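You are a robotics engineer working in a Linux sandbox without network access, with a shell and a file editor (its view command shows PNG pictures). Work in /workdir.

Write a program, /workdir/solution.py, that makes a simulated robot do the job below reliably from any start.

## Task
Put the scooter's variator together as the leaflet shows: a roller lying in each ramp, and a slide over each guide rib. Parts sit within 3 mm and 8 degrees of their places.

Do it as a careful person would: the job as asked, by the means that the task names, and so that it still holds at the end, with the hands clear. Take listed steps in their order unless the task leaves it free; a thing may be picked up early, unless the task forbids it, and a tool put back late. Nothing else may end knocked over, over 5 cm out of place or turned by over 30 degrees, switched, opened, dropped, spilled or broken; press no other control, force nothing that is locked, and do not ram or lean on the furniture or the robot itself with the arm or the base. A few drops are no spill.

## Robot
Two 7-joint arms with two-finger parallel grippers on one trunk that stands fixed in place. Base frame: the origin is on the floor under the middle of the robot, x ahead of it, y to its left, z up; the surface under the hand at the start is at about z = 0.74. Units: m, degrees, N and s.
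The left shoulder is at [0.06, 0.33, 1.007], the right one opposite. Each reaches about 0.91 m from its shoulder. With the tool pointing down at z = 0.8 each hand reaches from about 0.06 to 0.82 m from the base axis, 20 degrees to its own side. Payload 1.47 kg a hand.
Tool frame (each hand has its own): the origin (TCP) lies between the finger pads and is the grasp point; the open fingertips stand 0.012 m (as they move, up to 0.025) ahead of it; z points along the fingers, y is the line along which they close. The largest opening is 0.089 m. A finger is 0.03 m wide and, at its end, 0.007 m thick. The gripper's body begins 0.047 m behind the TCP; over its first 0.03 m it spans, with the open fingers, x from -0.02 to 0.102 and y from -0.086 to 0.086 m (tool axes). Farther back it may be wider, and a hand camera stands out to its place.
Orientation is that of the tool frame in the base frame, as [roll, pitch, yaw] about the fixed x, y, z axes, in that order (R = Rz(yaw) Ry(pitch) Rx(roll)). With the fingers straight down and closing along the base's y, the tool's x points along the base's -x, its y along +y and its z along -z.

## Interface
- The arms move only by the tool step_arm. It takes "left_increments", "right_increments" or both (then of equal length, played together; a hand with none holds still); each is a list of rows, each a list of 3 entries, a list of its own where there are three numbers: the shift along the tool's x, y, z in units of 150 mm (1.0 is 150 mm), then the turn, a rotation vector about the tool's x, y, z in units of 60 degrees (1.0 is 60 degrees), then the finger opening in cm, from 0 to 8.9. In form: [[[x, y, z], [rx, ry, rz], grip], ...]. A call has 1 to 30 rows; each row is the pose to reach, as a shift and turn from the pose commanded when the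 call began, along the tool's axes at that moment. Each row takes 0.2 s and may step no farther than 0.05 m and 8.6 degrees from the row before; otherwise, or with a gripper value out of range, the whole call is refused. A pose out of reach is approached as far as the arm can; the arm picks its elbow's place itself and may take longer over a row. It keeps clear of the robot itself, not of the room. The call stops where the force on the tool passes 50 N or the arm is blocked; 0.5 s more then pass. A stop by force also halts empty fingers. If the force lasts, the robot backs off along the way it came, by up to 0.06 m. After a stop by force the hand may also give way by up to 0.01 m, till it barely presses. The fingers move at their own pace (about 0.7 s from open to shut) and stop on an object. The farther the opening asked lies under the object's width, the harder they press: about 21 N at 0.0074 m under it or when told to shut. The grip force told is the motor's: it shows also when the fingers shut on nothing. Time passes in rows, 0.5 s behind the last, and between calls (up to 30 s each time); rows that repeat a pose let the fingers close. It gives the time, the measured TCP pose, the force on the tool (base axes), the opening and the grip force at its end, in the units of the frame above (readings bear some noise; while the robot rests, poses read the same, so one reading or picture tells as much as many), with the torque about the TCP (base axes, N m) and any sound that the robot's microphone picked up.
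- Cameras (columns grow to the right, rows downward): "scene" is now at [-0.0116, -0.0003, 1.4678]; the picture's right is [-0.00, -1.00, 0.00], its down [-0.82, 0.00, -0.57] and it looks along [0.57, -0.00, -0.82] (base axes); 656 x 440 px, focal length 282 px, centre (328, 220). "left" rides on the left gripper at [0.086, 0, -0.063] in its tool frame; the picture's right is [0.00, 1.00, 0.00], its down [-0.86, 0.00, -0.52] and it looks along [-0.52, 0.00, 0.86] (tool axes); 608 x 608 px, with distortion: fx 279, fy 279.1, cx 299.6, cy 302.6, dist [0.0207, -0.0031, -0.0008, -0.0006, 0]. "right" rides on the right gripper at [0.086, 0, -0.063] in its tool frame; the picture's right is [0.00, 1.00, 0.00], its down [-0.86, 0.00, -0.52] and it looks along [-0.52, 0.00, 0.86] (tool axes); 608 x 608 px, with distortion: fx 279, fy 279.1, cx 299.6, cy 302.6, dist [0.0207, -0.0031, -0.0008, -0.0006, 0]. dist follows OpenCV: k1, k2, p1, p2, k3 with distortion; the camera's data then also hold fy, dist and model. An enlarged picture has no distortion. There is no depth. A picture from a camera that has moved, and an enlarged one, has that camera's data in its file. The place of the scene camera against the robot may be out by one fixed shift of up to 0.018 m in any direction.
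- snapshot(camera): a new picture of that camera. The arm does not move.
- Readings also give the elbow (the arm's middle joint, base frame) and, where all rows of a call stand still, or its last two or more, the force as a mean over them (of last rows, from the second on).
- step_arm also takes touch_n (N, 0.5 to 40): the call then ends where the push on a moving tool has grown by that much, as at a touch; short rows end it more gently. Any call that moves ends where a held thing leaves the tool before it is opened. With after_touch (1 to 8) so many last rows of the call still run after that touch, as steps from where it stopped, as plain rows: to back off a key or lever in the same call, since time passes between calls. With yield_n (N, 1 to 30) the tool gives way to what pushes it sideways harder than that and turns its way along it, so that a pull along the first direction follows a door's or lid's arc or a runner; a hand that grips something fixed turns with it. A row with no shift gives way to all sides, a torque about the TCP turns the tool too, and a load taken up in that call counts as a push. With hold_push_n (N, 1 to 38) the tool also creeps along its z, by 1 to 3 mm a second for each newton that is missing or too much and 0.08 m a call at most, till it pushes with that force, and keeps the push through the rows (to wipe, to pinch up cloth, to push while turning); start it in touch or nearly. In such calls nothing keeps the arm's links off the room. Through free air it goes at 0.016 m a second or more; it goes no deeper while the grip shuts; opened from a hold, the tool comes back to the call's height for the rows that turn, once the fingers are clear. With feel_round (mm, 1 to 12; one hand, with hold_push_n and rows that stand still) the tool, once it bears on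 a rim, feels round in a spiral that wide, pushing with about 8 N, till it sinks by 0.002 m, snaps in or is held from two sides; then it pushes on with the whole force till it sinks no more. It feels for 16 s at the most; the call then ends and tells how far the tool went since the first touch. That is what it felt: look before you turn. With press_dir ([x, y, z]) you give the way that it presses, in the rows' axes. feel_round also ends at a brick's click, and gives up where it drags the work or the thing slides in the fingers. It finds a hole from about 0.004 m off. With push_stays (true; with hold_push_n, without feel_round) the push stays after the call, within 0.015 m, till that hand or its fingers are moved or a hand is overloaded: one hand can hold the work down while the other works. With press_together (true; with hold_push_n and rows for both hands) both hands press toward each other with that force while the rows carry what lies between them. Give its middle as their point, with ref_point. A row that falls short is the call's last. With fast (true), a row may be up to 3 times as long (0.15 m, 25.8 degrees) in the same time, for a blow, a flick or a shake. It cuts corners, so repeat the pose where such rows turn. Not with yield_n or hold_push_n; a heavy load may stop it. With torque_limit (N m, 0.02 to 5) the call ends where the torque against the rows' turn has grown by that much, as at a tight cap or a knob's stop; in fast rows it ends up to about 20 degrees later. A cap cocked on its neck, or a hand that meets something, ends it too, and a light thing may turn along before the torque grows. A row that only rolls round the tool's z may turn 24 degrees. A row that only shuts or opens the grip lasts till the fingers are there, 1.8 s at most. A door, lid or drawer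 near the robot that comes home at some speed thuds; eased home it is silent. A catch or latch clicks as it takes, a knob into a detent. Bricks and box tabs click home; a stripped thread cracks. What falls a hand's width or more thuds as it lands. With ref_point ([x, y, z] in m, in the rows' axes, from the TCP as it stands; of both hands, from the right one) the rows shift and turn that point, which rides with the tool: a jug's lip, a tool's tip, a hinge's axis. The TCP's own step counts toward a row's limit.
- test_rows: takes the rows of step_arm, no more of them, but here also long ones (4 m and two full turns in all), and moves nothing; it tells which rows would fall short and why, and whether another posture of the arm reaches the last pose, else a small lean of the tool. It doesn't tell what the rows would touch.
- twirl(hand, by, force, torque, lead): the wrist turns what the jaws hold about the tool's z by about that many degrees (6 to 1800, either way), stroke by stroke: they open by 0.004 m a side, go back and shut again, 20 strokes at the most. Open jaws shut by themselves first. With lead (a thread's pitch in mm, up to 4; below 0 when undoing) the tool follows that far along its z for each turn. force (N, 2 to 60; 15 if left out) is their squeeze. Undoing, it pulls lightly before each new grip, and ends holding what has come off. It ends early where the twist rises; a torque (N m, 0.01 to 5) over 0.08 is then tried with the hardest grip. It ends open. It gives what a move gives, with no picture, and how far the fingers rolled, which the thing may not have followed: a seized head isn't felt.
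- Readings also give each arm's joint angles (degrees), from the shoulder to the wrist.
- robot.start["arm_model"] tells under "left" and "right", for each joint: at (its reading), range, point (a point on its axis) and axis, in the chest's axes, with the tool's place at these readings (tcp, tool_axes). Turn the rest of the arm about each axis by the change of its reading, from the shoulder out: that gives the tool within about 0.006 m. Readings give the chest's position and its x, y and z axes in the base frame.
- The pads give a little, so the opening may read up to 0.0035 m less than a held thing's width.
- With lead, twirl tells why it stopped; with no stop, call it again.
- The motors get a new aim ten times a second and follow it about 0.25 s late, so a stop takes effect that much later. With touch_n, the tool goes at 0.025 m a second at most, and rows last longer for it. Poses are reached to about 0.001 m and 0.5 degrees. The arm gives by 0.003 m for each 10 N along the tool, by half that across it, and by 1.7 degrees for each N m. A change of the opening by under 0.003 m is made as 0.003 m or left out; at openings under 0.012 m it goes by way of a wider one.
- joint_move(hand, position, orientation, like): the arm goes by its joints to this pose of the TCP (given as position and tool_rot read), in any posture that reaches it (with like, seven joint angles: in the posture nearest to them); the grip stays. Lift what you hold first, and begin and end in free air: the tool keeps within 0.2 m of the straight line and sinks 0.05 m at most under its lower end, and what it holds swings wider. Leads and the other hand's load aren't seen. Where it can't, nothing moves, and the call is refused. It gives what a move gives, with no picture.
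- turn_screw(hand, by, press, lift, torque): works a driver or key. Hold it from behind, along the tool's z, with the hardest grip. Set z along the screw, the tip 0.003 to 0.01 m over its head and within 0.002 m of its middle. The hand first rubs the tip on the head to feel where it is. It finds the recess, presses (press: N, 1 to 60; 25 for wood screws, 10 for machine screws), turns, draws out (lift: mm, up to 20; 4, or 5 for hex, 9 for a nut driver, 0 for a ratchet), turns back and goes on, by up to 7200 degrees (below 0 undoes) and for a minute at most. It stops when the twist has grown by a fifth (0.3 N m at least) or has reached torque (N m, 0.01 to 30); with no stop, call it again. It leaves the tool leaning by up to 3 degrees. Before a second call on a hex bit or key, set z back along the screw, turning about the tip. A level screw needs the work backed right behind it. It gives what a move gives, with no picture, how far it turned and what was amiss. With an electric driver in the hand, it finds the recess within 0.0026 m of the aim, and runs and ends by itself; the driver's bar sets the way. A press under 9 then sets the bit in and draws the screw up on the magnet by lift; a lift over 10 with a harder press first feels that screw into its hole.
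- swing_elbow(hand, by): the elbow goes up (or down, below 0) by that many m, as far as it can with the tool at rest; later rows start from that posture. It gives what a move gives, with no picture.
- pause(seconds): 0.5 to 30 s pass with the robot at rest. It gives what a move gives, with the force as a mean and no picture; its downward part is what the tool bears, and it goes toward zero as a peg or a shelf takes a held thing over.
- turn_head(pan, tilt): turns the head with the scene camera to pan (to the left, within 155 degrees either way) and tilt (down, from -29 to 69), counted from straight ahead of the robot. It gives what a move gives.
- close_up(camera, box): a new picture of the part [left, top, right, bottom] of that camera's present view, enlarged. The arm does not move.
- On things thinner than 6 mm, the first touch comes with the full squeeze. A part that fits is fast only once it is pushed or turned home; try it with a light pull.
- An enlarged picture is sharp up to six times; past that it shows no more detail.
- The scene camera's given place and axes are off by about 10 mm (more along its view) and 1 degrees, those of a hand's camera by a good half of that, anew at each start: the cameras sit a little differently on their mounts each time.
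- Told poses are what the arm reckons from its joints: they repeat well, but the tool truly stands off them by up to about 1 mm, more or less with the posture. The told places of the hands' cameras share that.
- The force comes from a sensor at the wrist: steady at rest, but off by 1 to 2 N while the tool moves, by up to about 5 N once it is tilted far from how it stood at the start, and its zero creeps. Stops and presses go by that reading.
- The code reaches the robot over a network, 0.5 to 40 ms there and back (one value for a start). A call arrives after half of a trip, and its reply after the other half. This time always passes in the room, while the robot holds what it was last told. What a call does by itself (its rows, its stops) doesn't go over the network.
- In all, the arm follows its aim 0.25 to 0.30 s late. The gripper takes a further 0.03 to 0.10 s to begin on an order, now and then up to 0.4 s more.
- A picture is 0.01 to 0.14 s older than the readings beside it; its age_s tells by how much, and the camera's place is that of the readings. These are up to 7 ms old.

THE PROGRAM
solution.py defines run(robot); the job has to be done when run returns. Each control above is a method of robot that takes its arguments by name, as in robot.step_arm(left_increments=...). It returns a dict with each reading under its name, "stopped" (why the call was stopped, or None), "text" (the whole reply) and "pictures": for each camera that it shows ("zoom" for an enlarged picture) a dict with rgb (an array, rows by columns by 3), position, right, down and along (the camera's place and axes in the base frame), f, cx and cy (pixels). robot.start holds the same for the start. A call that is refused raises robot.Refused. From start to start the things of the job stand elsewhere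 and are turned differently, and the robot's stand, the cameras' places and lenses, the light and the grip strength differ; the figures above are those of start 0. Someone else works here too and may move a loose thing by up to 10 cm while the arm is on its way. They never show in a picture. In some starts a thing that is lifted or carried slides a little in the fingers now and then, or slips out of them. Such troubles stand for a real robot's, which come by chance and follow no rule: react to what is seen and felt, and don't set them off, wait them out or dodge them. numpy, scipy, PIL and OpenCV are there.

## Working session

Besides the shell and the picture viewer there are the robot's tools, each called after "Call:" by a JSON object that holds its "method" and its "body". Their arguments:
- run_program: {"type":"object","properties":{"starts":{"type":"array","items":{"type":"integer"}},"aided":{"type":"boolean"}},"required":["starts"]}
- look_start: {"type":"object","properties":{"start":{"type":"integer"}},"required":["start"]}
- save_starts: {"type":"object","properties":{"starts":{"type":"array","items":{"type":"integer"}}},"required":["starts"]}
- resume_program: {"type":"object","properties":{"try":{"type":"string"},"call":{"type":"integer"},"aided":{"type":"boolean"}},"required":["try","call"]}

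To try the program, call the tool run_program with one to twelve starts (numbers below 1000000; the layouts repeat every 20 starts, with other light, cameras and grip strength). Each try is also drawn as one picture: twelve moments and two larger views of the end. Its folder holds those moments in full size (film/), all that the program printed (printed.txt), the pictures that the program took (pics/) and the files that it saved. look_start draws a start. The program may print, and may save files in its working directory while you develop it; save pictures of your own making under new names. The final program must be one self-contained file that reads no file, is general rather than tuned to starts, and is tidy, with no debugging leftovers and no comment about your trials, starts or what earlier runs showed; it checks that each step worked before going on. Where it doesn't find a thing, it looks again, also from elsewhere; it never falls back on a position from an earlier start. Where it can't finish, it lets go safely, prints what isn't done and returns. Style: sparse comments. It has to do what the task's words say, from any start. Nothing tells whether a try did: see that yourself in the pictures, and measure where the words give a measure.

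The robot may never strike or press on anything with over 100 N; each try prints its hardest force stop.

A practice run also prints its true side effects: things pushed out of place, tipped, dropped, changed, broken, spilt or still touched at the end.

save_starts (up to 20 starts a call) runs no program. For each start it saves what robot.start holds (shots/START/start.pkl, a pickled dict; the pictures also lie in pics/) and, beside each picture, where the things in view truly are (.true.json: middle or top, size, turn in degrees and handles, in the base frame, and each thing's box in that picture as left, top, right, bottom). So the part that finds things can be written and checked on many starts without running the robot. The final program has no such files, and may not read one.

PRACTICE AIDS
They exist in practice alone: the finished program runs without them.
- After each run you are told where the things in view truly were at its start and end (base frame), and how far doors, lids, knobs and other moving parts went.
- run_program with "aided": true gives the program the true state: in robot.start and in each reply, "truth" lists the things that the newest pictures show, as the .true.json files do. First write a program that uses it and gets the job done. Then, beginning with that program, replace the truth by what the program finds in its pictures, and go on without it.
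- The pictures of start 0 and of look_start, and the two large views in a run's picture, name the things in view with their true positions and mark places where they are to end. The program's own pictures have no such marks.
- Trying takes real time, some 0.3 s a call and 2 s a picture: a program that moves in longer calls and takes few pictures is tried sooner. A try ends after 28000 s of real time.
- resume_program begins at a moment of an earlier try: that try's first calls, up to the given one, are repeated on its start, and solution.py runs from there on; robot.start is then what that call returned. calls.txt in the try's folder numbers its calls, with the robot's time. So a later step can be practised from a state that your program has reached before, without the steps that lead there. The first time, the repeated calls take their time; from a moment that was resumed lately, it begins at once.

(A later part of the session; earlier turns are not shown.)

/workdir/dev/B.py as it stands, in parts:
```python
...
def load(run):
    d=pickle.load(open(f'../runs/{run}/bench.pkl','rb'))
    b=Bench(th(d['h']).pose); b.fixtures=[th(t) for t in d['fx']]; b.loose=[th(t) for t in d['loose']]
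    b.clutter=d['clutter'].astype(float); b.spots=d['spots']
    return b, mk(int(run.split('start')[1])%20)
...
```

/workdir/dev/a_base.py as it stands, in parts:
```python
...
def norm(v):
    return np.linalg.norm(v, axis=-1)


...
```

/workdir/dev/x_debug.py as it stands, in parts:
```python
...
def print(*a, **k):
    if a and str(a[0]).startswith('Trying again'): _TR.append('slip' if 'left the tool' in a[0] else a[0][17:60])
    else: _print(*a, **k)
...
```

```bash
cd /workdir; cat dev/L.py dev/B.py dev/S.py dev/v7.py; ls; cat dev/x_debug.py dev/x_res.py
```

```text
import json, glob, os, sys, pickle
D=os.path.dirname(os.path.abspath(__file__))
for _f in 'a_base b_shapes c_vision d_arm e_plan f_task'.split(): exec(compile(open(f'{D}/{_f}.py').read(),_f+'.py','exec'))
np.set_printoptions(suppress=True, precision=1, linewidth=200)
def pic(path, corr=None, white=(190,175,155)):
    path=path[:-4] if path.endswith('.png') else path
    d=json.load(open(path+'.json')); d['rgb']=cv2.imread(path+'.png')[...,::-1]
    return Picture(d, corr or Pose(), vec(*white))
def draw(p, things, others=(), s=1):
    im=cv2.resize(np.clip(p.rgb[...,::-1],0,255).astype('u1'),None,fx=s,fy=s,interpolation=cv2.INTER_CUBIC)
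    for t in things:
        for u,v in np.clip((p.project(t.edges_from(p.eye.p,[o for o in others if o is not t])[:,:3])+.5)*s-.5,-99,9999): cv2.circle(im,(int(u*16),int(v*16)),22,(255,0,255),-1,cv2.LINE_AA,4)
    return im
def mont(ims, cols, size, out='/tmp/m.png'):
    ims=[cv2.resize(i,(size,size*i.shape[0]//i.shape[1]),interpolation=cv2.INTER_AREA) for i in ims]
    ims+= [0*ims[0]]*(-len(ims)%cols)
    cv2.imwrite(out,np.vstack([np.hstack(ims[i:i+cols]) for i in range(0,len(ims),cols)]))
from u2 import *
SH={'Sleeve':SLEEVE,'Roller':ROLLER,'Plate':PLATE,'Slide':SLIDE,'Base':BASE,'Leaflet':Leaflet(4),'Board0':BOARDS[0],'Board1':BOARDS[1],'Housing':HOUSING}
def th(t): return Thing(SH[t[0]],Pose(t[1],t[2]),t[3])
def load(run):
    d=pickle.load(open(f'../runs/{run}/bench.pkl','rb'))
    b=Bench(th(d['h']).pose); b.fixtures=[th(t) for t in d['fx']]; b.loose=[th(t) for t in d['loose']]
    b.clutter=d['clutter'].astype(float); b.spots=d['spots']
    return b, mk(int(run.split('start')[1])%20)
def ps(P):
    u = P.R[2]; return f'{P.p} yaw{heading(P.R[:,1])-90:.0f} tilt{np.degrees(np.arctan2(u[0],-u[2])):.0f} roll{np.degrees(np.arcsin(u[1])):.0f}'
from B import *
class Replay:
    def __init__(s,run):
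        s.files=sorted(glob.glob(f'../runs/{run}/pics/*.png')); s.start=pickle.load(open(f'../shots/{int(run.split("start")[1])%20}/start.pkl','rb')); s.i=2
    def get(s,key):
        s.i+=1
        while key not in s.files[s.i]: s.i+=1
        f=s.files[s.i][:-4]; d=json.load(open(f+'.json')); d['rgb']=cv2.imread(f+'.png')[...,::-1]; return {'pictures':{key:d}}
    def snapshot(s,camera): return s.get('scene')
    def close_up(s,camera,box): return s.get('zoom')
    def turn_head(s,**k): pass
def survey_pics(run):
    fn=f'/tmp/sv_{run}.pkl'
    b,_=load(run)
    if not os.path.exists(fn):
        F=Fitter(Replay(run)); wide,seen=F.find_housing()
        F.scene.correction=wide.told.inverse()@Pose(turn(EZ*(heading(seen.R[:,0])+wrap(heading(b.centre.R[:,0])-heading(seen.R[:,0]),120))),b.centre.p)@seen.inverse()@wide.told
        wide=F.scene.snapshot(); Bench(b.centre).find_fixtures(wide); F.scene.white=wide.white
        sharp=F.scene.mosaic(b.centre.p+[(x,y,0) for x in (-270,340) for y in (-480,480)])
        pickle.dump((wide,sharp),open(fn,'wb'))
    return (b,)+pickle.load(open(fn,'rb'))
def truth(n,name):
    t=json.load(open(glob.glob(f'../shots/{n%20}/pics/*scene.true.json')[0])); t=t if isinstance(t,list) else t.get('things',t)
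    return [1000*vec(*x['centre']) for x in t if name in x['name']]
RUNS=sorted({r.split('start')[1]:r for r in sorted(os.path.basename(os.path.dirname(f)) for f in glob.glob('../runs/*/bench.pkl'))}.values())
if __name__=='__main__':
    ims=[]
    for run in RUNS:
        b,wide,sharp=survey_pics(run); p=truth(int(run.split('start')[1]),'sleeve')[0]
        u,v=sharp.project(p).astype(int); c=sharp.colours()
        L=np.log(c[0]); size=int(19*sharp.scale(p)); med=cv2.medianBlur(np.clip(L*50+200,0,255).astype('u1'),4*size+1)/50-4
        m=np.dstack([SLEEVE.coloured(*c),L-med>0.3,L-med<-0.4])*255
        ims.append(np.hstack([x[v-60:v+60,u-60:u+60] for x in (sharp.rgb[...,::-1],m)]).astype('u1'))
    print(RUNS); mont(ims,3,440)
from S import *
import time
for run in RUNS[int(sys.argv[1])::2]:
    b,wide,sharp=survey_pics(run); n=int(run.split('start')[1]); b.find_fixtures(wide); t0=time.time()
    f=on_bench(sharp,b.wanted(),b.table,b.known()); out=[]
    for sh in ORDER:
        T=truth(n,{'slide':'white slide','roller':'green roller'}.get(sh.name,sh.name)); mine=[t for t in f if t.shape is sh]
        for p in T:
            m=[t for t in mine if norm((t.pose.p-p)[:2])<8]
            if not m: out.append(f'MISS {sh.name} {p}')
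            elif m[0].score<.65 or sh is SLEEVE: out.append(f'{sh.name} {m[0].score:.2f} e{norm(m[0].pose.p-p):.1f}')
        out+=[f'FALSE {sh.name} {t.pose.p.round()} {t.score:.2f}' for t in mine if all(norm((t.pose.p-p)[:2])>8 for p in T)]
    print(run,round(time.time()-t0),out)
dev
mont.py
nu.py
odd.py
pics
runs
shots
sl.py
solution.py
start0
tr.sh


# ---- development hooks ----
import pickle, time, traceback, os
np.set_printoptions(suppress=True, precision=1, linewidth=200)
_T0 = time.process_time(); _F = None; _N = [0, 0]; _LOG = None
def log(*a):
    global _LOG
    _LOG = _LOG or open('log.txt', 'w', buffering=1)
    print(f'[{_N[0]} c{time.process_time()-_T0:.0f}]', *a, file=_LOG)
def ps(P):
    u = P.R[2]; return f'{P.p} yaw{heading(P.R[:,1])-90:.0f} tilt{np.degrees(np.arctan2(u[0],-u[2])):.0f} roll{np.degrees(np.arcsin(u[1])):.0f}'
def nm(s): return type(s).__name__
def ts(t): return 'None' if t is None else f'{nm(t.shape)} {t.pose.p} up{t.pose.R[2].round(2).tolist()} yaw{heading(t.pose.R[:,0]):.0f} s{t.score:.2f}'
class _Spy:
    def __init__(s, r): s.r = r; s.start = r.start; s.Refused = r.Refused
    def __getattr__(s, k):
        def f(**a):
            try: o = getattr(s.r, k)(**a)
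            except s.Refused as e: log('  REFUSED', k, e); raise
            _N[0] += 1; s.last = o
            if o.get('stopped'): log('  STOP', o['stopped'][:150])
            for key in o:
                if 'sound' in key or 'heard' in key: log('  SOUND', o[key])
            return o
        return f
_locate, _refine = locate, refine
def _show(who, picture, t, others, point, R):
    im = np.clip(picture.rgb[..., ::-1], 0, 255).astype('u1').copy()
    for u, v in np.clip(picture.project(t.edges_from(picture.eye.p, others)[:, :3]), -99, 999): cv2.circle(im, (int(u*16), int(v*16)), 22, (255, 0, 255), -1, cv2.LINE_AA, 4)
    cv2.imwrite(f'f{_N[0]:03d}_{who[:4]}.jpg', im)
    col = f'c{picture.colour_agreement(t, others):.1f}' if t.shape in ORDER else ''
    log('   ', who[:7], ts(t) if who == 'examine' else f's{t.score:.2f}', col, 'd', t.pose.p - point, turn_of(t.pose.R @ R.T) if who != 'examine' else '')
def locate(picture, shape, point, turns, reach, spread, others=(), *a, **k):
    t = _locate(picture, shape, point, turns, reach, spread, others, *a, **k)
    who = traceback.extract_stack()[-2].name
    if who in ('refit_housing', 'examine', 'close_in', 'inspect'): _show(who, picture, t, others, point, turns[0])
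    return t
def refine(views, pose, reach, spread, others=(), axes=np.eye(3)):
    o = _refine(views, pose, reach, spread, others, axes)
    st = [f.name for f in traceback.extract_stack()[-3:-1] if f.name[0] != '<']
    if st[-1] == 'inspect' or st[-1] == 'confirm' and abs(wrap(heading(pose.R[:, 0]) - heading(_F.bench.housing.pose.R[:, 0]), 30)) < 1:
        _show(st[-1], views[0][0], Thing(views[0][1], *o), others, pose.p, pose.R)
    return o
def _wrap(cls, name, fmt):
    g = getattr(cls, name)
    def f(s, *a, **k):
        o = g(s, *a, **k); m = fmt(s, o, *a)
        if m: log(name, m)
        return o
    setattr(cls, name, f)
_decide = decide
def decide(options, what):
    t = time.process_time(); search = best_of(options); c = 0
    try:
        while c < NEVER: c += next(search)
    except StopIteration as end:
        o = end.value
        d = (f'{o.arm.name} {ps(o.tool)} w{o.grip.width} open{o.opening} clr{_F.bench.clearance(hand_balls(o.opening), o.tool):.1f}' if isinstance(o, Pick) else
             f'{ps(o.tool)} seat{o.seat is not None} clr{_F.bench.clearance(hand_balls(_F.active.grip.width+SLACK), o.tool):.1f}' if isinstance(o, Put) else
             f'NUDGE {o.arm.name} {ps(o.tool)} {o.side}' if isinstance(o, Nudge) else
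             f'DRAG {o.arm.name} {ps(o.tool)} {o.stroke} {o.shift}' if isinstance(o, Drag) else
             f'{o[0].name} {ps(o[1])}' if what == 'look there' else f'{len(o[0])} z{o[0][0].p[2]:.0f} {o[1] if o[1] is None else o[1].round()}')
        if what != 'get there' or c > 5: log('  plan', what, f'cost{c:.1f} {time.process_time()-t:.1f}s', d)
        return o
    log('  NO PLAN', what, f'{time.process_time()-t:.1f}s')
    raise Trouble(f"found no way to {what}")
def _rel(s, o, t):
    P = s.housing.pose.inverse() @ t.pose
    if norm(P.p[:2]) < 60: return f'{nm(t.shape)} r{norm(P.p[:2]):.2f} a{heading(P.p):.1f} z{P.p[2]:.2f} zaxis{heading(P.R[:,2]):.1f}/{angle_between(P.R[:,2],EZ):.1f} yaw{heading(P.R[:,0]):.1f} ' + ('LOOSE' if t in s.loose else 'SEATED')
_wrap(Bench, 'note', _rel)
_wrap(Arm, 'feel', lambda s, o, P, f: f'left{o:.1f} err{s.pose.p-P.p} F{s.robot.last[s.name+"_wrist_force"]} q{s.joints.round()}')
_wrap(Arm, 'set_opening', lambda s, o, a: f'{a} gap{s.gap:.1f} F{s.robot.last[s.name+"_wrist_force"]} sq{s.robot.last[s.name+"_finger_force"]}')
_wrap(Arm, 'calibrate', lambda s, o: f'{o} {s.camera.correction.p} {turn_of(s.camera.correction.R)}')
_wrap(Fitter, 'measure_housing', lambda s, o, a: f'{o.p} {heading(o.R[:,0]):.1f} white{a.camera.white} {s.scene.white}')
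_wrap(Fitter, 'survey', lambda s, o: '\n   '.join([''] + [ts(t) for t in s.bench.fixtures + s.bench.loose]))
_wrap(Fitter, 'scan', lambda s, o, *a: '; '.join(f'{nm(t.shape)} {t.pose.p.round()} {t.score:.2f}' for t in s.bench.loose))
_wrap(Fitter, 'inspect', lambda s, o, a: f'held {a.held.pose.p}')
_wrap(Fitter, 'scan_housing', lambda s, o, *a: f'seated {len(s.bench.seated)}')
def _dump(s, o):
    b = s.bench; f = lambda t: (nm(t.shape) + (str(BOARDS.index(t.shape)) if t.shape in BOARDS else ''), t.pose.R, t.pose.p, t.score)
    if not os.path.exists('bench.pkl'): pickle.dump(dict(h=f(b.housing), fx=[f(t) for t in b.fixtures], loose=[f(t) for t in b.loose], clutter=b.clutter.astype('f2'), spots=b.spots), open('bench.pkl', 'wb'))
_wrap(Fitter, 'survey', _dump)
_init = Fitter.__init__
def _init2(s, r):
    global _F
    _F = s; _init(s, r)
Fitter.__init__ = _init2
_tinit = Trouble.__init__
Trouble.__init__ = lambda s, m: (_tinit(s, m), log('TROUBLE', m, *((_F.active.joints, ps(_F.active.pose), '') if _F.active and ('stopped' in m or 'get there' in m or 'short' in m) else ())))[0]
_run = run
_print = print
_TR = []
def print(*a, **k):
    if a and str(a[0]).startswith('Trying again'): _TR.append('slip' if 'left the tool' in a[0] else a[0][17:60])
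    else: _print(*a, **k)
def run(robot):
    try: _run(_Spy(robot))
    except Exception: log(traceback.format_exc()); print(traceback.format_exc().splitlines()[-1])
    print('calls', _N[0], 'cpu', round(time.process_time()-_T0), 'seated', _F.bench and len(_F.bench.seated), {t: _TR.count(t) for t in _TR})

# ---- resume harness (development only) ----
_run2 = run
def run(robot):
    class Px:
        start = pickle.load(open(f'/workdir/shots/{open("/workdir/dev/N").read().strip()}/start.pkl', 'rb')); Refused = robot.Refused
        def __getattr__(s, k): return getattr(robot, k)
    prepare, handle, n = Fitter.prepare, Fitter.handle, [0]
    def prepare2(s):
        now = robot.pause(seconds=0.5)
        for a in s.arms: a.read(now); a.aim = a.pose; a.move(a.aim.shifted(EZ * max(0, 960 - a.aim.p[2])))
        prepare(s)
    def handle2(s, part):
        n[0] += 1
        if n[0] > 4 or norm((part.pose.p - s.bench.centre.p)[:2]) > 50: raise Trouble('end of test')
        handle(s, part)
    tinit = Trouble.__init__
    def t2(s, m):
        if m == 'end of test': raise RuntimeError(m)
        tinit(s, m)
    Fitter.prepare, Fitter.handle, Trouble.__init__ = prepare2, handle2, t2
    _run2(Px())
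```

View /workdir/shots/1/pics/000_scene.png

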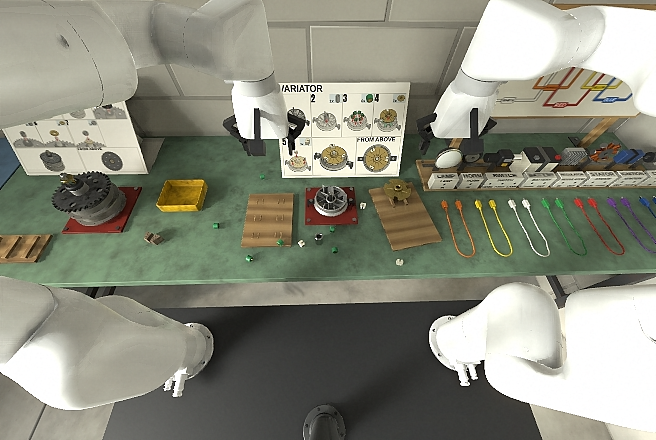

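```bash
cd /workdir/dev; cat > /tmp/rng.py <<'E'
import json,glob,numpy as np,collections,pickle
np.set_printoptions(suppress=True,linewidth=200)
H={}
for f in sorted(glob.glob('../runs/*/bench.pkl')):
    n=int(f.split('start')[1].split('/')[0])%20; H[n]=pickle.load(open(f,'rb'))['h'][2]
for n in range(20):
    d={}
    for f in glob.glob(f'../shots/{n}/pics/*.true.json'):
        for t in json.load(open(f))['things']:
            d[t['name'],tuple(t.get('centre',t.get('top',[0,0,0])))]=t
    if n not in H: print(n,'no H'); continue
    h=H[n]
    P=np.array([np.array(k[1])*1000-h for k in d if k[0] in('white slide','green roller','ramp plate','steel sleeve')])
    sl=[ (np.array(k[1])*1000-h).round()[:2] for k in d if k[0]=='steel sleeve']
    O={k[0]:(np.array(k[1])*1000-h).round()[:2] for k in d if k[0] not in('white slide','green roller','ramp plate','steel sleeve','roller board','slide board')}
    near=sorted(O.items(),key=lambda kv:np.linalg.norm(kv[1]))[:2]
    print(n,h.round()[:2],len(P),P.min(0).round()[:2],P.max(0).round()[:2],np.linalg.norm(P[:,:2],axis=1).max().round(),'sleeve',sl,near)
E
python3 /tmp/rng.py; cat c_vision.py
```

```text
0 [537. -35.] 11 [-201. -214.] [132. 309.] 338.0 sleeve [array([-201., -214.])] [('orange lead', array([-118., -407.])), ('orange plug', array([  -8., -431.]))]
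1 [487. -36.] 11 [-212. -229.] [127. 363.] 370.0 sleeve [array([-136.,   42.])] [('orange lead', array([-118., -406.])), ('orange plug', array([  -8., -430.]))]
2 [587.  65.] 11 [-201. -240.] [126. 333.] 349.0 sleeve [array([-201., -154.])] []
3 [537. -85.] 11 [-211. -323.] [117. 235.] 331.0 sleeve [array([27., 97.])] [('leaflet', array([208.,  88.])), ('yellow scrap tray', array([ 40., 490.]))]
4 [637.  66.] 11 [-217. -338.] [119. 279.] 350.0 sleeve [array([ -92., -338.])] [('orange lead', array([-118., -408.]))]
5 [487. -35.] 11 [-187. -331.] [109. 332.] 361.0 sleeve [array([-187., -309.])] [('orange lead', array([-118., -407.])), ('orange plug', array([  -8., -431.]))]
6 [637.  64.] 11 [-178. -364.] [125. 239.] 372.0 sleeve [array([-178., -254.])] [('orange lead', array([-118., -406.])), ('orange plug', array([  -8., -430.]))]
7 [538.  15.] 11 [-208. -179.] [ 88. 214.] 228.0 sleeve [array([-208.,  -28.])] []
8 [637. -86.] 11 [-225. -338.] [118. 352.] 356.0 sleeve [array([ 111., -163.])] [('orange lead', array([-118., -406.])), ('yellow scrap tray', array([ 40., 491.]))]
9 [537. 115.] 11 [-220. -164.] [185. 309.] 361.0 sleeve [array([-190.,   -7.])] [('yellow scrap tray', array([ 40., 490.])), ('perished brown damper', array([-120.,  540.]))]
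10 [487. -35.] 11 [-155. -328.] [ 64. 270.] 358.0 sleeve [array([-155.,  -71.])] [('orange lead', array([-118., -407.])), ('orange plug', array([  -8., -431.]))]
11 [587.  15.] 11 [-210. -293.] [ 84. 357.] 358.0 sleeve [array([-112.,  -94.])] []
12 [487.  15.] 11 [-218. -344.] [149. 234.] 351.0 sleeve [array([ 25., -80.])] [('leaflet', array([225., -98.])), ('yellow scrap tray', array([ 40., 490.]))]
13 [437. -36.] 11 [-209. -204.] [171. 333.] 333.0 sleeve [array([-209., -195.])] [('leaflet', array([236., -63.])), ('orange plug', array([  -8., -382.]))]
14 [537. 115.] 11 [-221. -310.] [109. 306.] 350.0 sleeve [array([-221., -205.])] [('orange lead', array([-118., -407.])), ('orange plug', array([  -8., -431.]))]
15 [487. -35.] 11 [-215. -301.] [ 89. 196.] 307.0 sleeve [array([-129.,  -67.])] []
16 [437. -35.] 11 [-219. -145.] [ 84. 314.] 334.0 sleeve [array([-131.,  -32.])] [('leaflet', array([226.,   5.]))]
17 [437. -35.] 11 [-176. -298.] [ 94. 301.] 314.0 sleeve [array([-108.,  -11.])] [('leaflet', array([225.,  77.])), ('orange plug', array([  -8., -383.]))]
18 [637. -35.] 11 [-218. -326.] [187. 343.] 377.0 sleeve [array([ -17., -115.])] [('orange lead', array([-118., -407.]))]
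19 [486. -34.] 11 [-206. -320.] [ 86. 349.] 352.0 sleeve [array([ -87., -320.])] [('leaflet', array([226.,  13.])), ('yellow scrap tray', array([ 41., 489.]))]


class Picture:
    def __init__(self, data, correction, white):
        axes = Rotation.from_matrix(np.array([data["right"], data["down"], data["along"]]).T).as_matrix()
        self.told = Pose(axes, 1000 * np.array(data["position"]))
        self.eye, self.white = self.told @ correction, white
        self.f, self.centre = data["f"], vec(data["cx"], data["cy"]) - 0.5
        self.rgb = cv2.GaussianBlur(np.asarray(data["rgb"], np.float32), (0, 0), 0.8)
        self.size = vec(*self.rgb.shape[1::-1])

    def project(self, points):
        local = self.eye.local(points)
        return local[..., :2] / np.maximum(local[..., 2:], 1) * self.f + self.centre

    def shows(self, points, margin=4):
        uv = self.project(points)
        return ((uv > margin) & (uv < self.size - margin)).all(-1)

    def scale(self, point):
        return self.f / self.eye.local(point)[2]

    def at_height(self, uv, z):
        rays = (uv - self.centre) / self.f @ self.eye.R[:, :2].T + self.eye.R[:, 2]
        return self.eye.p + rays * ((z - self.eye.p[2]) / rays[..., 2:])

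    def sample(self, uv, cell=1.0):
        rgb = self.rgb if cell < 1.5 else cv2.GaussianBlur(self.rgb, (0, 0), 0.4 * cell)
        return cv2.remap(rgb, uv.astype(np.float32), None, cv2.INTER_CUBIC, borderMode=cv2.BORDER_REPLICATE)

    def colours(self, points=None):
        """Lightness and the lean toward green and toward blue, of each pixel or of the given points."""
        rgb = self.rgb if points is None else self.sample(self.project(points)[None]).clip(0)
        red, green, blue = np.moveaxis(np.log((rgb + 3) / self.white), 2, 0)
        return np.exp(green), green - 0.62 * red - 0.38 * blue, blue - green

    def colour_agreement(self, thing, others):
        points = thing.pose(0.8 * thing.shape.edges[:, :3])
        front = points + 0.5 * thing.shape.radius * unit(self.eye.p - points)
        hidden = np.any([other.hides(front, self.eye.p) for other in others], axis=0)
        right = thing.shape.coloured(*self.colours(points))[0] & ~hidden
        return min(1, right.sum() / (1 + (~hidden).sum()) / thing.shape.fill)

    def covered(self, things, z, margin):
        """The pixels where one of the things stands before the level z."""
        rows, columns = self.rgb.shape[:2]
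        points = self.at_height(np.mgrid[1:columns + 1:3, 1:rows + 1:3].T, z)
        mask = np.any([thing.hides(points.reshape(-1, 3), self.eye.p, margin) for thing in things], axis=0)
        return mask.reshape(points.shape[:2]).repeat(3, 0).repeat(3, 1)[:rows, :columns]

    def holes(self, z):
        """The pixels in dark spots about as wide as the sleeve's bore."""
        scale, light = self.scale(self.at_height(self.size / 2, z)), self.rgb.max(2) + 5
        wide, narrow = (np.ones((int(width * scale) + 1,) * 2) for width in (16, 5))
        dark = cv2.morphologyEx(light, cv2.MORPH_CLOSE, wide) > 2 * light
        return ndimage.binary_opening(dark, narrow)

    def marks(self, mask, points):
        u, v = np.moveaxis(np.clip(np.round(self.project(points)), 0, self.size - 1).astype(int), -1, 0)
        return mask[v, u] & self.shows(points, 0)

    def trace(self, edges):
        uv = self.project(edges[:, :3])
        along = unit(self.project(edges[:, :3] + 0.01 * edges[:, 3:]) - uv)
        return uv, along, along[:, ::-1] * [-1, 1]

    def nearest_steps(self, uv, along, across, reach):
        """How many pixels across each edge the likeliest step in colour lies; nan where there is none."""
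        offsets = np.arange(-np.ceil(reach) - 1, np.ceil(reach) + 1.1, 0.5)
        lines = [self.sample((uv + k * along)[:, None] + offsets[:, None] * across[:, None]) for k in (-1.5, 0, 1.5)]
        profile = sum(lines) / 3
        light = profile[:, 1:-1].mean(2) + 30
        step = norm(profile[:, 2:] - profile[:, :-2]) / light
        askew = norm(lines[0] - lines[2])[:, 1:-1] / 3 / light
        before, peak, after = step[:, :-2], step[:, 1:-1], step[:, 2:]
        found = (peak > before) & (peak >= after) & (peak > 0.025) & (askew[:, 1:-1] < 0.6 * peak)
        at = offsets[2:-2] + found * 0.25 * (before - after) / np.minimum(before - 2 * peak + after, -1e-9)
        weight = found * peak / (peak + 0.1) * np.exp(-3 * (at / reach) ** 2)
        return np.where(found.any(1), (weight * at).sum(1) / (weight.sum(1) + 1e-9), np.nan)

    def edge_field(self, uv, cell, half):
        """The directions of edges, as doubled angles, on a grid round a pixel."""
        steps = np.arange(-half, half + 1) * cell
        patch = np.log(np.maximum(self.sample(uv + np.dstack(np.meshgrid(steps, steps)), cell), 0) + 25)
        gy, gx = np.gradient(patch, axis=(0, 1))
        field = np.dstack([(gx * gx - gy * gy).sum(2), 2 * (gx * gy).sum(2)])
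        energy = (gx * gx + gy * gy).sum(2)
        field /= (0.4 * energy + 0.6 * cv2.GaussianBlur(energy, (0, 0), 2) + 0.05 ** 2)[..., None]
        return cv2.GaussianBlur(field, (0, 0), 0.8)


def match(picture, shape, point, turns, reach, others=()):
    """The shape in each of the turns, shifted on the level to where it suits the picture; best first."""
    grain = max(shape.grain, 0.8 / picture.scale(point))
    cell = grain * picture.scale(point)
    models = [Thing(shape, Pose(R, point)).edges_from(picture.eye.p, others) for R in turns]
    middle = np.vstack(models + [np.r_[point, EX]])[:, :3].mean(0)
    origin = picture.project(middle)
    half = int(abs(picture.project(np.vstack(models)[:, :3]) - origin).max(initial=0) / cell) + 2
    shift = int(reach / grain) + 1
    field = picture.edge_field(origin, cell, half + shift)
    far = 0.08 * (np.mgrid[-shift:shift + 1, -shift:shift + 1] ** 2).sum(0) / shift ** 2
    things = []
    for R, edges in zip(turns, models):
        uv, _, across = picture.trace(edges)
        (u, v), (nx, ny) = np.round((uv - origin) / cell).astype(int).T + half, across.T
        template = np.zeros((2 * half + 1, 2 * half + 1, 2), np.float32)
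        np.add.at(template, (v, u), np.c_[nx * nx - ny * ny, 2 * nx * ny])
        _, score, _, at = cv2.minMaxLoc(cv2.matchTemplate(field, template, cv2.TM_CCORR) / (len(u) + 10) - far)
        moved = picture.at_height(origin + (vec(*at) - shift) * cell, middle[2])
        things.append(Thing(shape, Pose(R, point + moved - middle), score))
    return sorted(things, key=lambda thing: -thing.score)


def refine(views, pose, reach, spread, others=(), axes=np.eye(3)):
    """Draw a pose onto the edges in views (pairs of picture and shape). spread tells how far it may shift along and
    turn about the axes. Gives the pose and the share of the edges that the pictures bear out."""
    start = pose
    hold = np.kron(np.eye(2), axes.T) / np.array(spread, float)[:, None]
    for count in range(30):
        slopes, misses, hits = [], [], []
        for picture, shape in views:
            edges = Thing(shape, pose).edges_from(picture.eye.p, others)
            edges = edges[picture.shows(edges[:, :3])]
            if len(edges) < 15:
                return start, 0.0
            pixels = max(2.5, reach * picture.scale(pose.p))
            uv, along, across = picture.trace(edges)
            miss = picture.nearest_steps(uv, along, across, pixels)
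            local = picture.eye.local(edges[:, :3])
            slope = np.c_[across, -(across * local[:, :2]).sum(1) / local[:, 2]] @ picture.eye.R.T * picture.f / local[:, 2:]
            weight = np.nan_to_num(0.5 / (1 + (miss / (0.5 * pixels)) ** 2))
            slopes.append(np.c_[slope, np.radians(np.cross(edges[:, :3] - pose.p, slope))] * weight[:, None])
            misses.append(np.nan_to_num(miss) * weight)
            hits.append(np.nan_to_num(np.exp(-0.5 * (miss / max(1, 0.18 * picture.scale(pose.p))) ** 2)))
        back = hold @ np.r_[start.p - pose.p, turn_of(start.R @ pose.R.T)]
        step = np.linalg.lstsq(np.vstack(slopes + [hold]), np.concatenate(misses + [back]), rcond=None)[0]
        pose = Pose(turn(step[3:]) @ pose.R, pose.p + step[:3])
        if count > 20 or abs(np.vstack(slopes) @ step).max() < 0.04 * pixels:
            if pixels == 2.5:
                break
            reach *= 0.55
    return pose, np.concatenate(hits).mean()


def locate(picture, shape, point, turns, reach, spread, others=(), tries=12, axes=np.eye(3), weight=lambda thing: 1):
    best = Thing(shape, Pose(None, point))
    for count, thing in enumerate(match(picture, shape, point, turns, reach, others)[:tries]):
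        thing = match(picture, shape, thing.pose.p, [thing.pose.R], 5 * shape.grain, others)[0]
        pose, score = refine([(picture, shape)], thing.pose, 3 * shape.grain, spread, others, axes)
        score *= weight(Thing(shape, pose))
        if score > best.score:
            best = Thing(shape, pose, score)
        if count >= 3 and best.score > 0.75:
            break
    return best


def is_mat(light, green, blue):
    return (between(green, 0.06, 0.33) < 0) & (blue > -0.3)


def is_wood(light, green, blue):
    return (between(green, -0.09, 0.05) < 0) & (between(blue, -0.5, -0.17) < 0)


def is_red(light, green, blue):
    return (green < -0.3) & (blue > -0.45)


def grounded(thing, eye, table, known):
    """The thing moved along the line of sight till it rests on the table or on a known thing."""
    ray = unit(thing.pose.p - eye)
    points = thing.pose(thing.shape.edges[:, :3])
    back = np.arange(0, 90, 0.5)
    shifts = ((table - points[:, 2].min()) / ray[2] - back)[:, None] * ray
    gaps = either(*[other.distance(points + shifts[:, None]).min(1) for other in known])
    return Thing(thing.shape, thing.pose.shifted(shifts[np.argmin(back - 6 * np.minimum(gaps, -1))]), thing.score)


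def detect(picture, shape, mask, level, others, ground=None):
    """The parts of one shape that account for the blobs of a mask; they lie near a level and amid the ground."""
    def own(thing):
        return thing.hides(picture.at_height(blob, level - 34), picture.eye.p, 3)

    def weight(thing):
        return picture.colour_agreement(thing, others) * (own(thing).mean() > 0.3)

    blobs = cv2.morphologyEx(mask.astype(np.uint8), cv2.MORPH_OPEN, np.ones((2, 2)))
    _, labels, stats, centres = cv2.connectedComponentsWithStats(blobs)
    found = []
    for label in range(1, len(stats)):
        middle = picture.at_height(centres[label], level)
        size = shape.radius * picture.scale(middle)
        if size < 4 or stats[label, 2:4].max() > 6 * size or stats[label, 4] < 0.12 * size ** 2:
            continue
        if ground is not None and picture.marks(ground, middle + circle(1.6 * shape.radius, 0, 4)[:, :3]).mean() < 0.35:
            continue
        blob = np.argwhere(labels == label)[:, ::-1]
        while len(blob) >= 0.12 * size ** 2:
            thing = locate(picture, shape, picture.at_height(blob.mean(0), level), shape.turns,
                           shape.radius + 6 * (shape is SLEEVE), (10, 10, 5, 8, 8, 15), others + found, 6, weight=weight)
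            if thing.score < 0.5 or not picture.shows(thing.pose(shape.edges[:, :3])).all():
                break
            found.append(thing)
            blob = blob[~own(thing)]
    return found


def on_bench(picture, shapes, table, known):
    """The parts that a picture shows beside the known things, the surest first."""
    colours = picture.colours()
    ground = is_mat(*colours) | is_wood(*colours) | is_red(*colours) | PLATE.coloured(*colours)
    free = ~picture.covered(known, table + 14, 2.5)
    paper = picture.covered([thing for thing in known if isinstance(thing.shape, Leaflet)], table, 0)
    found = []
    for shape in shapes:
        mask = shape.coloured(*colours) & free & ~(paper & (shape in (SLEEVE, SLIDE)))
        if shape is SLEEVE:
            mask |= picture.holes(table + 38) & ~picture.covered(known, table + 28, 6)
        found += detect(picture, shape, mask, table + 14, known + found, ground)
    found.sort(key=lambda thing: -thing.score)
    return [grounded(thing.levelled(), picture.eye.p, table, known) for thing in found]


def in_housing(picture, shape, known):
    """The parts that lie astray in or on the housing, which is the first of the known things."""
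    housing = known[0].pose
    if shape in (SLEEVE, PLATE):
        fits = [locate(picture, shape, housing(point), shape.turns, 25, (10, 10, 10, 15, 15, 15), known, 4)
                for point in circle(28, 56, 30)[:, :3]]
        fits = [thing.levelled() for thing in fits if known[0].distance(thing.pose(shape.edges[:, :3])).min() > -3
                and thing.distance(housing(np.linspace(45 * EZ, 70 * EZ))).min() > 3]
        return sorted(fits, key=lambda thing: thing.score)[-1:]
    level = housing.p[2] + (44 if shape is ROLLER else 58)
    rows, columns = picture.rgb.shape[:2]
    out = norm(picture.at_height(np.mgrid[:columns, :rows].T, level - 6)[..., :2] - housing.p[:2])
    free = ~picture.covered(known[shape is ROLLER:], level - 6, 1.5) & (out < (60 if shape is ROLLER else 45))
    return [thing.levelled() for thing in detect(picture, shape, shape.coloured(*picture.colours()) & free, level, known)]
```

```bash
cd /workdir; grep -n -B14 -A6 "STOP" runs/023_start1/log.txt | cut -c1-220 | head -90
```

```text
25-[38 c38]   plan look there cost6.3 0.0s right [ 458.1 -145.   873.7] yaw-40 tilt0 roll0
26-[40 c39]     examine Sleeve [ 485.9 -152.1  758.9] up[-0.01, 0.81, 0.59] yaw21 s0.42 c1.0 d [10.6  7.2  2.1] 
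27-[41 c46] scan Roller [616. 204. 748.] 0.87; Roller [342. 120. 757.] 0.86; Slide [341.  57. 748.] 0.84; Roller [412. 326. 748.] 0.77; Slide [ 274. -227.  748.] 0.70; Sleeve [ 654. -384.  757.] 0.51; Slide [ 480. -142. 
28-[41 c46]   plan look there cost5.7 0.0s right [ 486.4 -140.   873.7] yaw-120 tilt0 roll0
29-[43 c48]     examine Sleeve [ 472.6 -171.6  757.5] up[-0.01, 0.91, 0.42] yaw-59 s0.31 c0.0 d [ -2.7 -12.3   0.7] 
30-[44 c57] scan Roller [616. 204. 748.] 0.87; Roller [342. 120. 757.] 0.86; Slide [341.  57. 748.] 0.84; Roller [412. 326. 748.] 0.77; Slide [ 274. -227.  748.] 0.70; Sleeve [ 654. -384.  757.] 0.51; Plate [ 541. -280. 
31-[44 c57]   plan look there cost8.3 0.3s right [ 607.8 -304.6  884.5] yaw-60 tilt-20 roll0
32-[46 c58]     examine Sleeve [ 660.  -387.3  749.1] up[-0.0, 1.0, -0.04] yaw87 s0.32 c1.0 d [ 6.2 -3.  -8. ] 
33-[47 c64] scan Roller [616. 204. 748.] 0.87; Roller [342. 120. 757.] 0.86; Slide [341.  57. 748.] 0.84; Roller [412. 326. 748.] 0.77; Slide [ 274. -227.  748.] 0.70; Plate [ 541. -280.  748.] 0.80; Slide [ 480. -142.  
34-[47 c65]   plan look there cost9.4 0.5s right [ 724.8 -441.   878.7] yaw-60 tilt-20 roll0
35-[49 c66]     examine Sleeve [ 774.8 -509.2  762.8] up[-0.0, 1.0, -0.07] yaw86 s0.41 c1.0 d [ 4.  11.6 11.4] 
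36-[50 c71] scan Roller [616. 204. 748.] 0.87; Roller [342. 120. 757.] 0.86; Slide [341.  57. 748.] 0.84; Roller [412. 326. 748.] 0.77; Slide [ 274. -227.  748.] 0.70; Plate [ 541. -280.  748.] 0.80; Slide [ 480. -142.  
37-[50 c71]   plan look there cost8.1 0.1s right [ 717.1 -523.1  871.7] yaw-160 tilt15 roll0
38-[50 c71]   plan get there cost5.0 0.4s 3 z955 None
39:[51 c71]   STOP stopped in row 18 (right hand): the force on the tool passed its limit at 54 N (the readings are from after the stop); the commanded pose is now the m
40-[51 c71] TROUBLE the right arm was stopped: stopped in row 18 (right hand): the force on the tool passed its limit at 54 N (the readings are from after the stop); the commanded pose is now the measured one [  3.9  37.
41:[52 c71]   STOP stopped in row 4 (right hand): the force on the tool passed its limit at 50 N (the readings are from after the stop); the commanded pose is now the me
42-[52 c71] TROUBLE the right arm was stopped: stopped in row 4 (right hand): the force on the tool passed its limit at 50 N (the readings are from after the stop); the commanded pose is now the measured one [  4.1  35.8
43:[53 c72]   STOP stopped in row 5 (right hand): the force on the tool passed its limit at 50 N (the readings are from after the stop); the commanded pose is now the me
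44-[53 c72] TROUBLE the right arm was stopped: stopped in row 5 (right hand): the force on the tool passed its limit at 50 N (the readings are from after the stop); the commanded pose is now the measured one [  3.8  34.7
45:[54 c72]   STOP stopped in row 5 (right hand): the force on the tool passed its limit at 50 N (the readings are from after the stop); the commanded pose is now the me
46-[54 c72] TROUBLE the right arm was stopped: stopped in row 5 (right hand): the force on the tool passed its limit at 50 N (the readings are from after the stop); the commanded pose is now the measured one [  3.8  31.5
47-[63 c92] survey 
48-   Leaflet [613.7 -78.1 741.4] up[0.86, -0.0, 0.52] yaw0 s0.00
49-   Base [487.1 -35.6 739.4] up[0.0, -0.0, 1.0] yaw90 s0.00
50-   Board [ 445.4 -270.8  739.4] up[0.0, 0.0, 1.0] yaw-79 s0.83
51-   Board [436.5 164.3 739.4] up[0.0, -0.0, 1.0] yaw90 s0.78
--
176-[163 c318]     confirm s0.79 c1.0 d [ 0.   0.3 -0. ] [-0.3 -0.5 -1.7]
177-[163 c318] note Roller r25.78 a-150.3 z39.18 zaxis118.3/90.6 yaw-151.7 SEATED
178-[163 c318]     confirm s0.22 c1.0 d [-0. -0.  0.] [ 0.  -0.  -0.4]
179-[163 c318]     confirm s0.53 c0.0 d [-0.1  0.1 -0. ] [-0.5 -0.   0.3]
180-[163 c319] note Roller r27.25 a-90.3 z43.14 zaxis-89.8/90.1 yaw0.2 LOOSE
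181-[163 c319] scan_housing seated 3
182-[163 c319]   plan look there cost5.9 0.0s right [480.5 -52.2 900.1] yaw-20 tilt0 roll0
183-[165 c320]     refit_h s0.87  d [0.7 0.3 0.6] [-0.  -0.  -0.1]
184-[166 c320]     confirm s0.26 c1.0 d [-0.   0.1 -0. ] [ 0.  -0.1 -2.4]
185-[166 c320]     examine Roller [501.4 -58.9 783.2] up[-0.0, 1.0, 0.01] yaw30 s0.90 c1.0 d [-0.1  0.9  0. ] 
186-[166 c320] note Roller r27.32 a-90.1 z43.25 zaxis-89.8/90.0 yaw0.2 LOOSE
187-[166 c333]   plan take a roller cost47.6 13.1s DRAG right [501.4 -58.9 816.5] yaw-45 tilt0 roll0 [ 2.5 -4.3  0. ] [ 2.5 -4.3  0. ]
188-[168 c334]     close_i s0.90 c1.0 d [-0.1  0.1  0. ] [-0. -0. -0.]
189-[170 c334] set_opening 0 gap0.0 F[0.1, -0.1, -0.1] sq22.8
190:[171 c334]   STOP stopped in row 10 (right hand): the force on the tool changed by as much as was asked; the commanded pose now lies on the row's line, as far along as 
191-[171 c334] feel left2.8 err[-0.1  0.5  2.8] F[0.1, -0.1, 0.6] q[  32.   21.   -0.  117.   -0.   42. -104.]
192-[174 c334]   plan look there cost5.8 0.0s right [486.7 -48.8 900.1] yaw-40 tilt0 roll0
193-[176 c334]     refit_h s0.87  d [ 0.8 -0.   0.4] [-0.  -0.  -0.1]
194-[177 c334]     confirm s0.34 c1.0 d [-0.1 -0.1 -0. ] [-0.1  0.2 -0.1]
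195-[177 c335]     examine Roller [501.9 -60.  783.2] up[0.0, 1.0, 0.01] yaw30 s0.90 c1.0 d [-1.9  3.2 -0. ] 
196-[177 c335] note Roller r28.17 a-90.0 z43.44 zaxis-90.0/90.1 yaw0.0 LOOSE
```

```bash
cd /workdir; cat > /tmp/r2.py <<'E'
import json,glob
seen={}
for f in glob.glob('shots/*/pics/*.true.json'):
    for t in json.load(open(f))['things']:
        seen.setdefault(t['name'],(f,t))
for k,v in seen.items(): print(v)
E
python3 /tmp/r2.py | cut -c1-260; sed -n 39,40p runs/023_start1/log.txt | cut -c200-; sed -n 45,56p runs/023_start1/calls.txt | cut -c1-250; ls runs/023_start1/pics | head -40
```

```text
('shots/3/pics/000_scene.true.json', {'name': 'green roller', 'centre': [0.343, 0.005, 0.749], 'size': [0.018, 0.014, 0.018], 'yaw': 124.0, 'tilt': 0, 'foot_top_z': [0.74, 0.758], 'box': [264, 254, 272, 263]})
('shots/3/pics/000_scene.true.json', {'name': 'steel sleeve', 'centre': [0.564, 0.012, 0.759], 'size': [0.024, 0.023, 0.038], 'yaw': -57.0, 'tilt': 0, 'foot_top_z': [0.74, 0.778], 'box': [241, 187, 252, 201]})
('shots/3/pics/000_scene.true.json', {'name': 'ramp plate', 'centre': [0.465, -0.408, 0.752], 'size': [0.091, 0.092, 0.014], 'yaw': 34.0, 'tilt': 6, 'foot_top_z': [0.738, 0.765], 'box': [374, 171, 404, 194]})
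('shots/3/pics/000_scene.true.json', {'name': 'white slide', 'centre': [0.339, -0.067, 0.748], 'size': [0.012, 0.018, 0.017], 'yaw': -6.0, 'tilt': 0, 'foot_top_z': [0.74, 0.757], 'box': [291, 247, 298, 255]})
('shots/3/pics/000_scene.true.json', {'name': 'roller board', 'centre': [0.492, 0.141, 0.746], 'size': [0.15, 0.2, 0.012], 'yaw': -90.0, 'tilt': 0, 'foot_top_z': [0.74, 0.752], 'box': [177, 195, 242, 269]})
('shots/3/pics/000_scene.true.json', {'name': 'leaflet', 'centre': [0.745, 0.003, 0.873], 'size': [0.42, 0.193, 0.265], 'yaw': -91.0, 'tilt': 0, 'foot_top_z': [0.74, 1.005], 'box': [134, 57, 308, 194]})
('shots/3/pics/000_scene.true.json', {'name': 'slide board', 'centre': [0.487, -0.285, 0.748], 'size': [0.16, 0.24, 0.017], 'yaw': -90.0, 'tilt': 0, 'foot_top_z': [0.74, 0.757], 'box': [312, 154, 390, 228]})
('shots/3/pics/000_scene.true.json', {'name': 'yellow scrap tray', 'centre': [0.577, 0.405, 0.757], 'size': [0.13, 0.11, 0.035], 'yaw': -90.0, 'tilt': 0, 'foot_top_z': [0.74, 0.775], 'box': [75, 207, 134, 257]})
('shots/3/pics/000_scene.true.json', {'name': 'perished brown damper', 'centre': [0.417, 0.455, 0.753], 'size': [0.024, 0.052, 0.026], 'yaw': -20.0, 'tilt': 0, 'foot_top_z': [0.74, 0.766], 'box': [72, 284, 99, 297]})
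('shots/8/pics/000_scene.true.json', {'name': 'orange lead', 'centre': [0.519, -0.492, 0.742], 'corners': [[0.448, -0.474, 0.742], [0.449, -0.509, 0.742], [0.609, -0.516, 0.746], [0.609, -0.468, 0.746]], 'top_z': 0.746, 'box': [440, 195, 470, 235]})
('shots/5/pics/000_scene.true.json', {'name': 'orange plug', 'centre': [0.479, -0.418, 0.746], 'size': [0.013, 0.013, 0.045], 'yaw': -90.0, 'tilt': 90, 'foot_top_z': [0.74, 0.753], 'box': [421, 192, 428, 203]})
('shots/9/pics/000_scene.true.json', {'name': 'dust cover', 'centre': [0.537, 0.855, 0.867], 'size': [0.042, 0.042, 0.012], 'yaw': -90.0, 'tilt': 0, 'foot_top_z': [0.861, 0.873], 'box': [108, 151, 123, 161]})

ed one [  3.9  37.3 -18.5  69.7  15.9  65.3 -47.4] [ 736.9 -416.2  962.2] yaw-148 tilt9 roll4 
45 112.9 s step_arm
46 115.1 s step_arm
47 115.1 s close_up
48 118.5 s step_arm
49 118.6 s close_up
50 118.7 s close_up
51 120.3 s step_arm
52 125.5 s step_arm
53 126.8 s step_arm
54 128.6 s step_arm
55 129.8 s step_arm
56 129.8 s close_up
157_zoom.json
157_zoom.png
164_scene.json
164_scene.png
165_zoom.json
165_zoom.png
172_zoom.json
172_zoom.png
175_zoom.json
175_zoom.png
177_zoom.json
177_zoom.png
185_zoom.json
185_zoom.png
188_zoom.json
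188_zoom.png
190_zoom.json
190_zoom.png
193_scene.json
193_scene.png
194_zoom.json
194_zoom.png
195_zoom.json
195_zoom.png
196_zoom.json
196_zoom.png
197_zoom.json
197_zoom.png
198_zoom.json
198_zoom.png
199_zoom.json
199_zoom.png
202_zoom.json
202_zoom.png
203_zoom.json
203_zoom.png
205_zoom.json
205_zoom.png
206_zoom.json
206_zoom.png
```

```bash
cd /workdir; a=$(ls runs/016_start13/pics/*scene.png | sed -n 3p); b=$(ls runs/016_start29/pics/*scene.png | sed -n 3p); echo $a $b; python3 -c "
import cv2,numpy as np
cv2.imwrite('/tmp/m.png',np.vstack([cv2.resize(cv2.imread(f)[:220,328:],None,fx=3,fy=3,interpolation=cv2.INTER_CUBIC) for f in ('$a','$b')]))"
```

```text
runs/016_start13/pics/044_scene.png runs/016_start29/pics/038_scene.png
```

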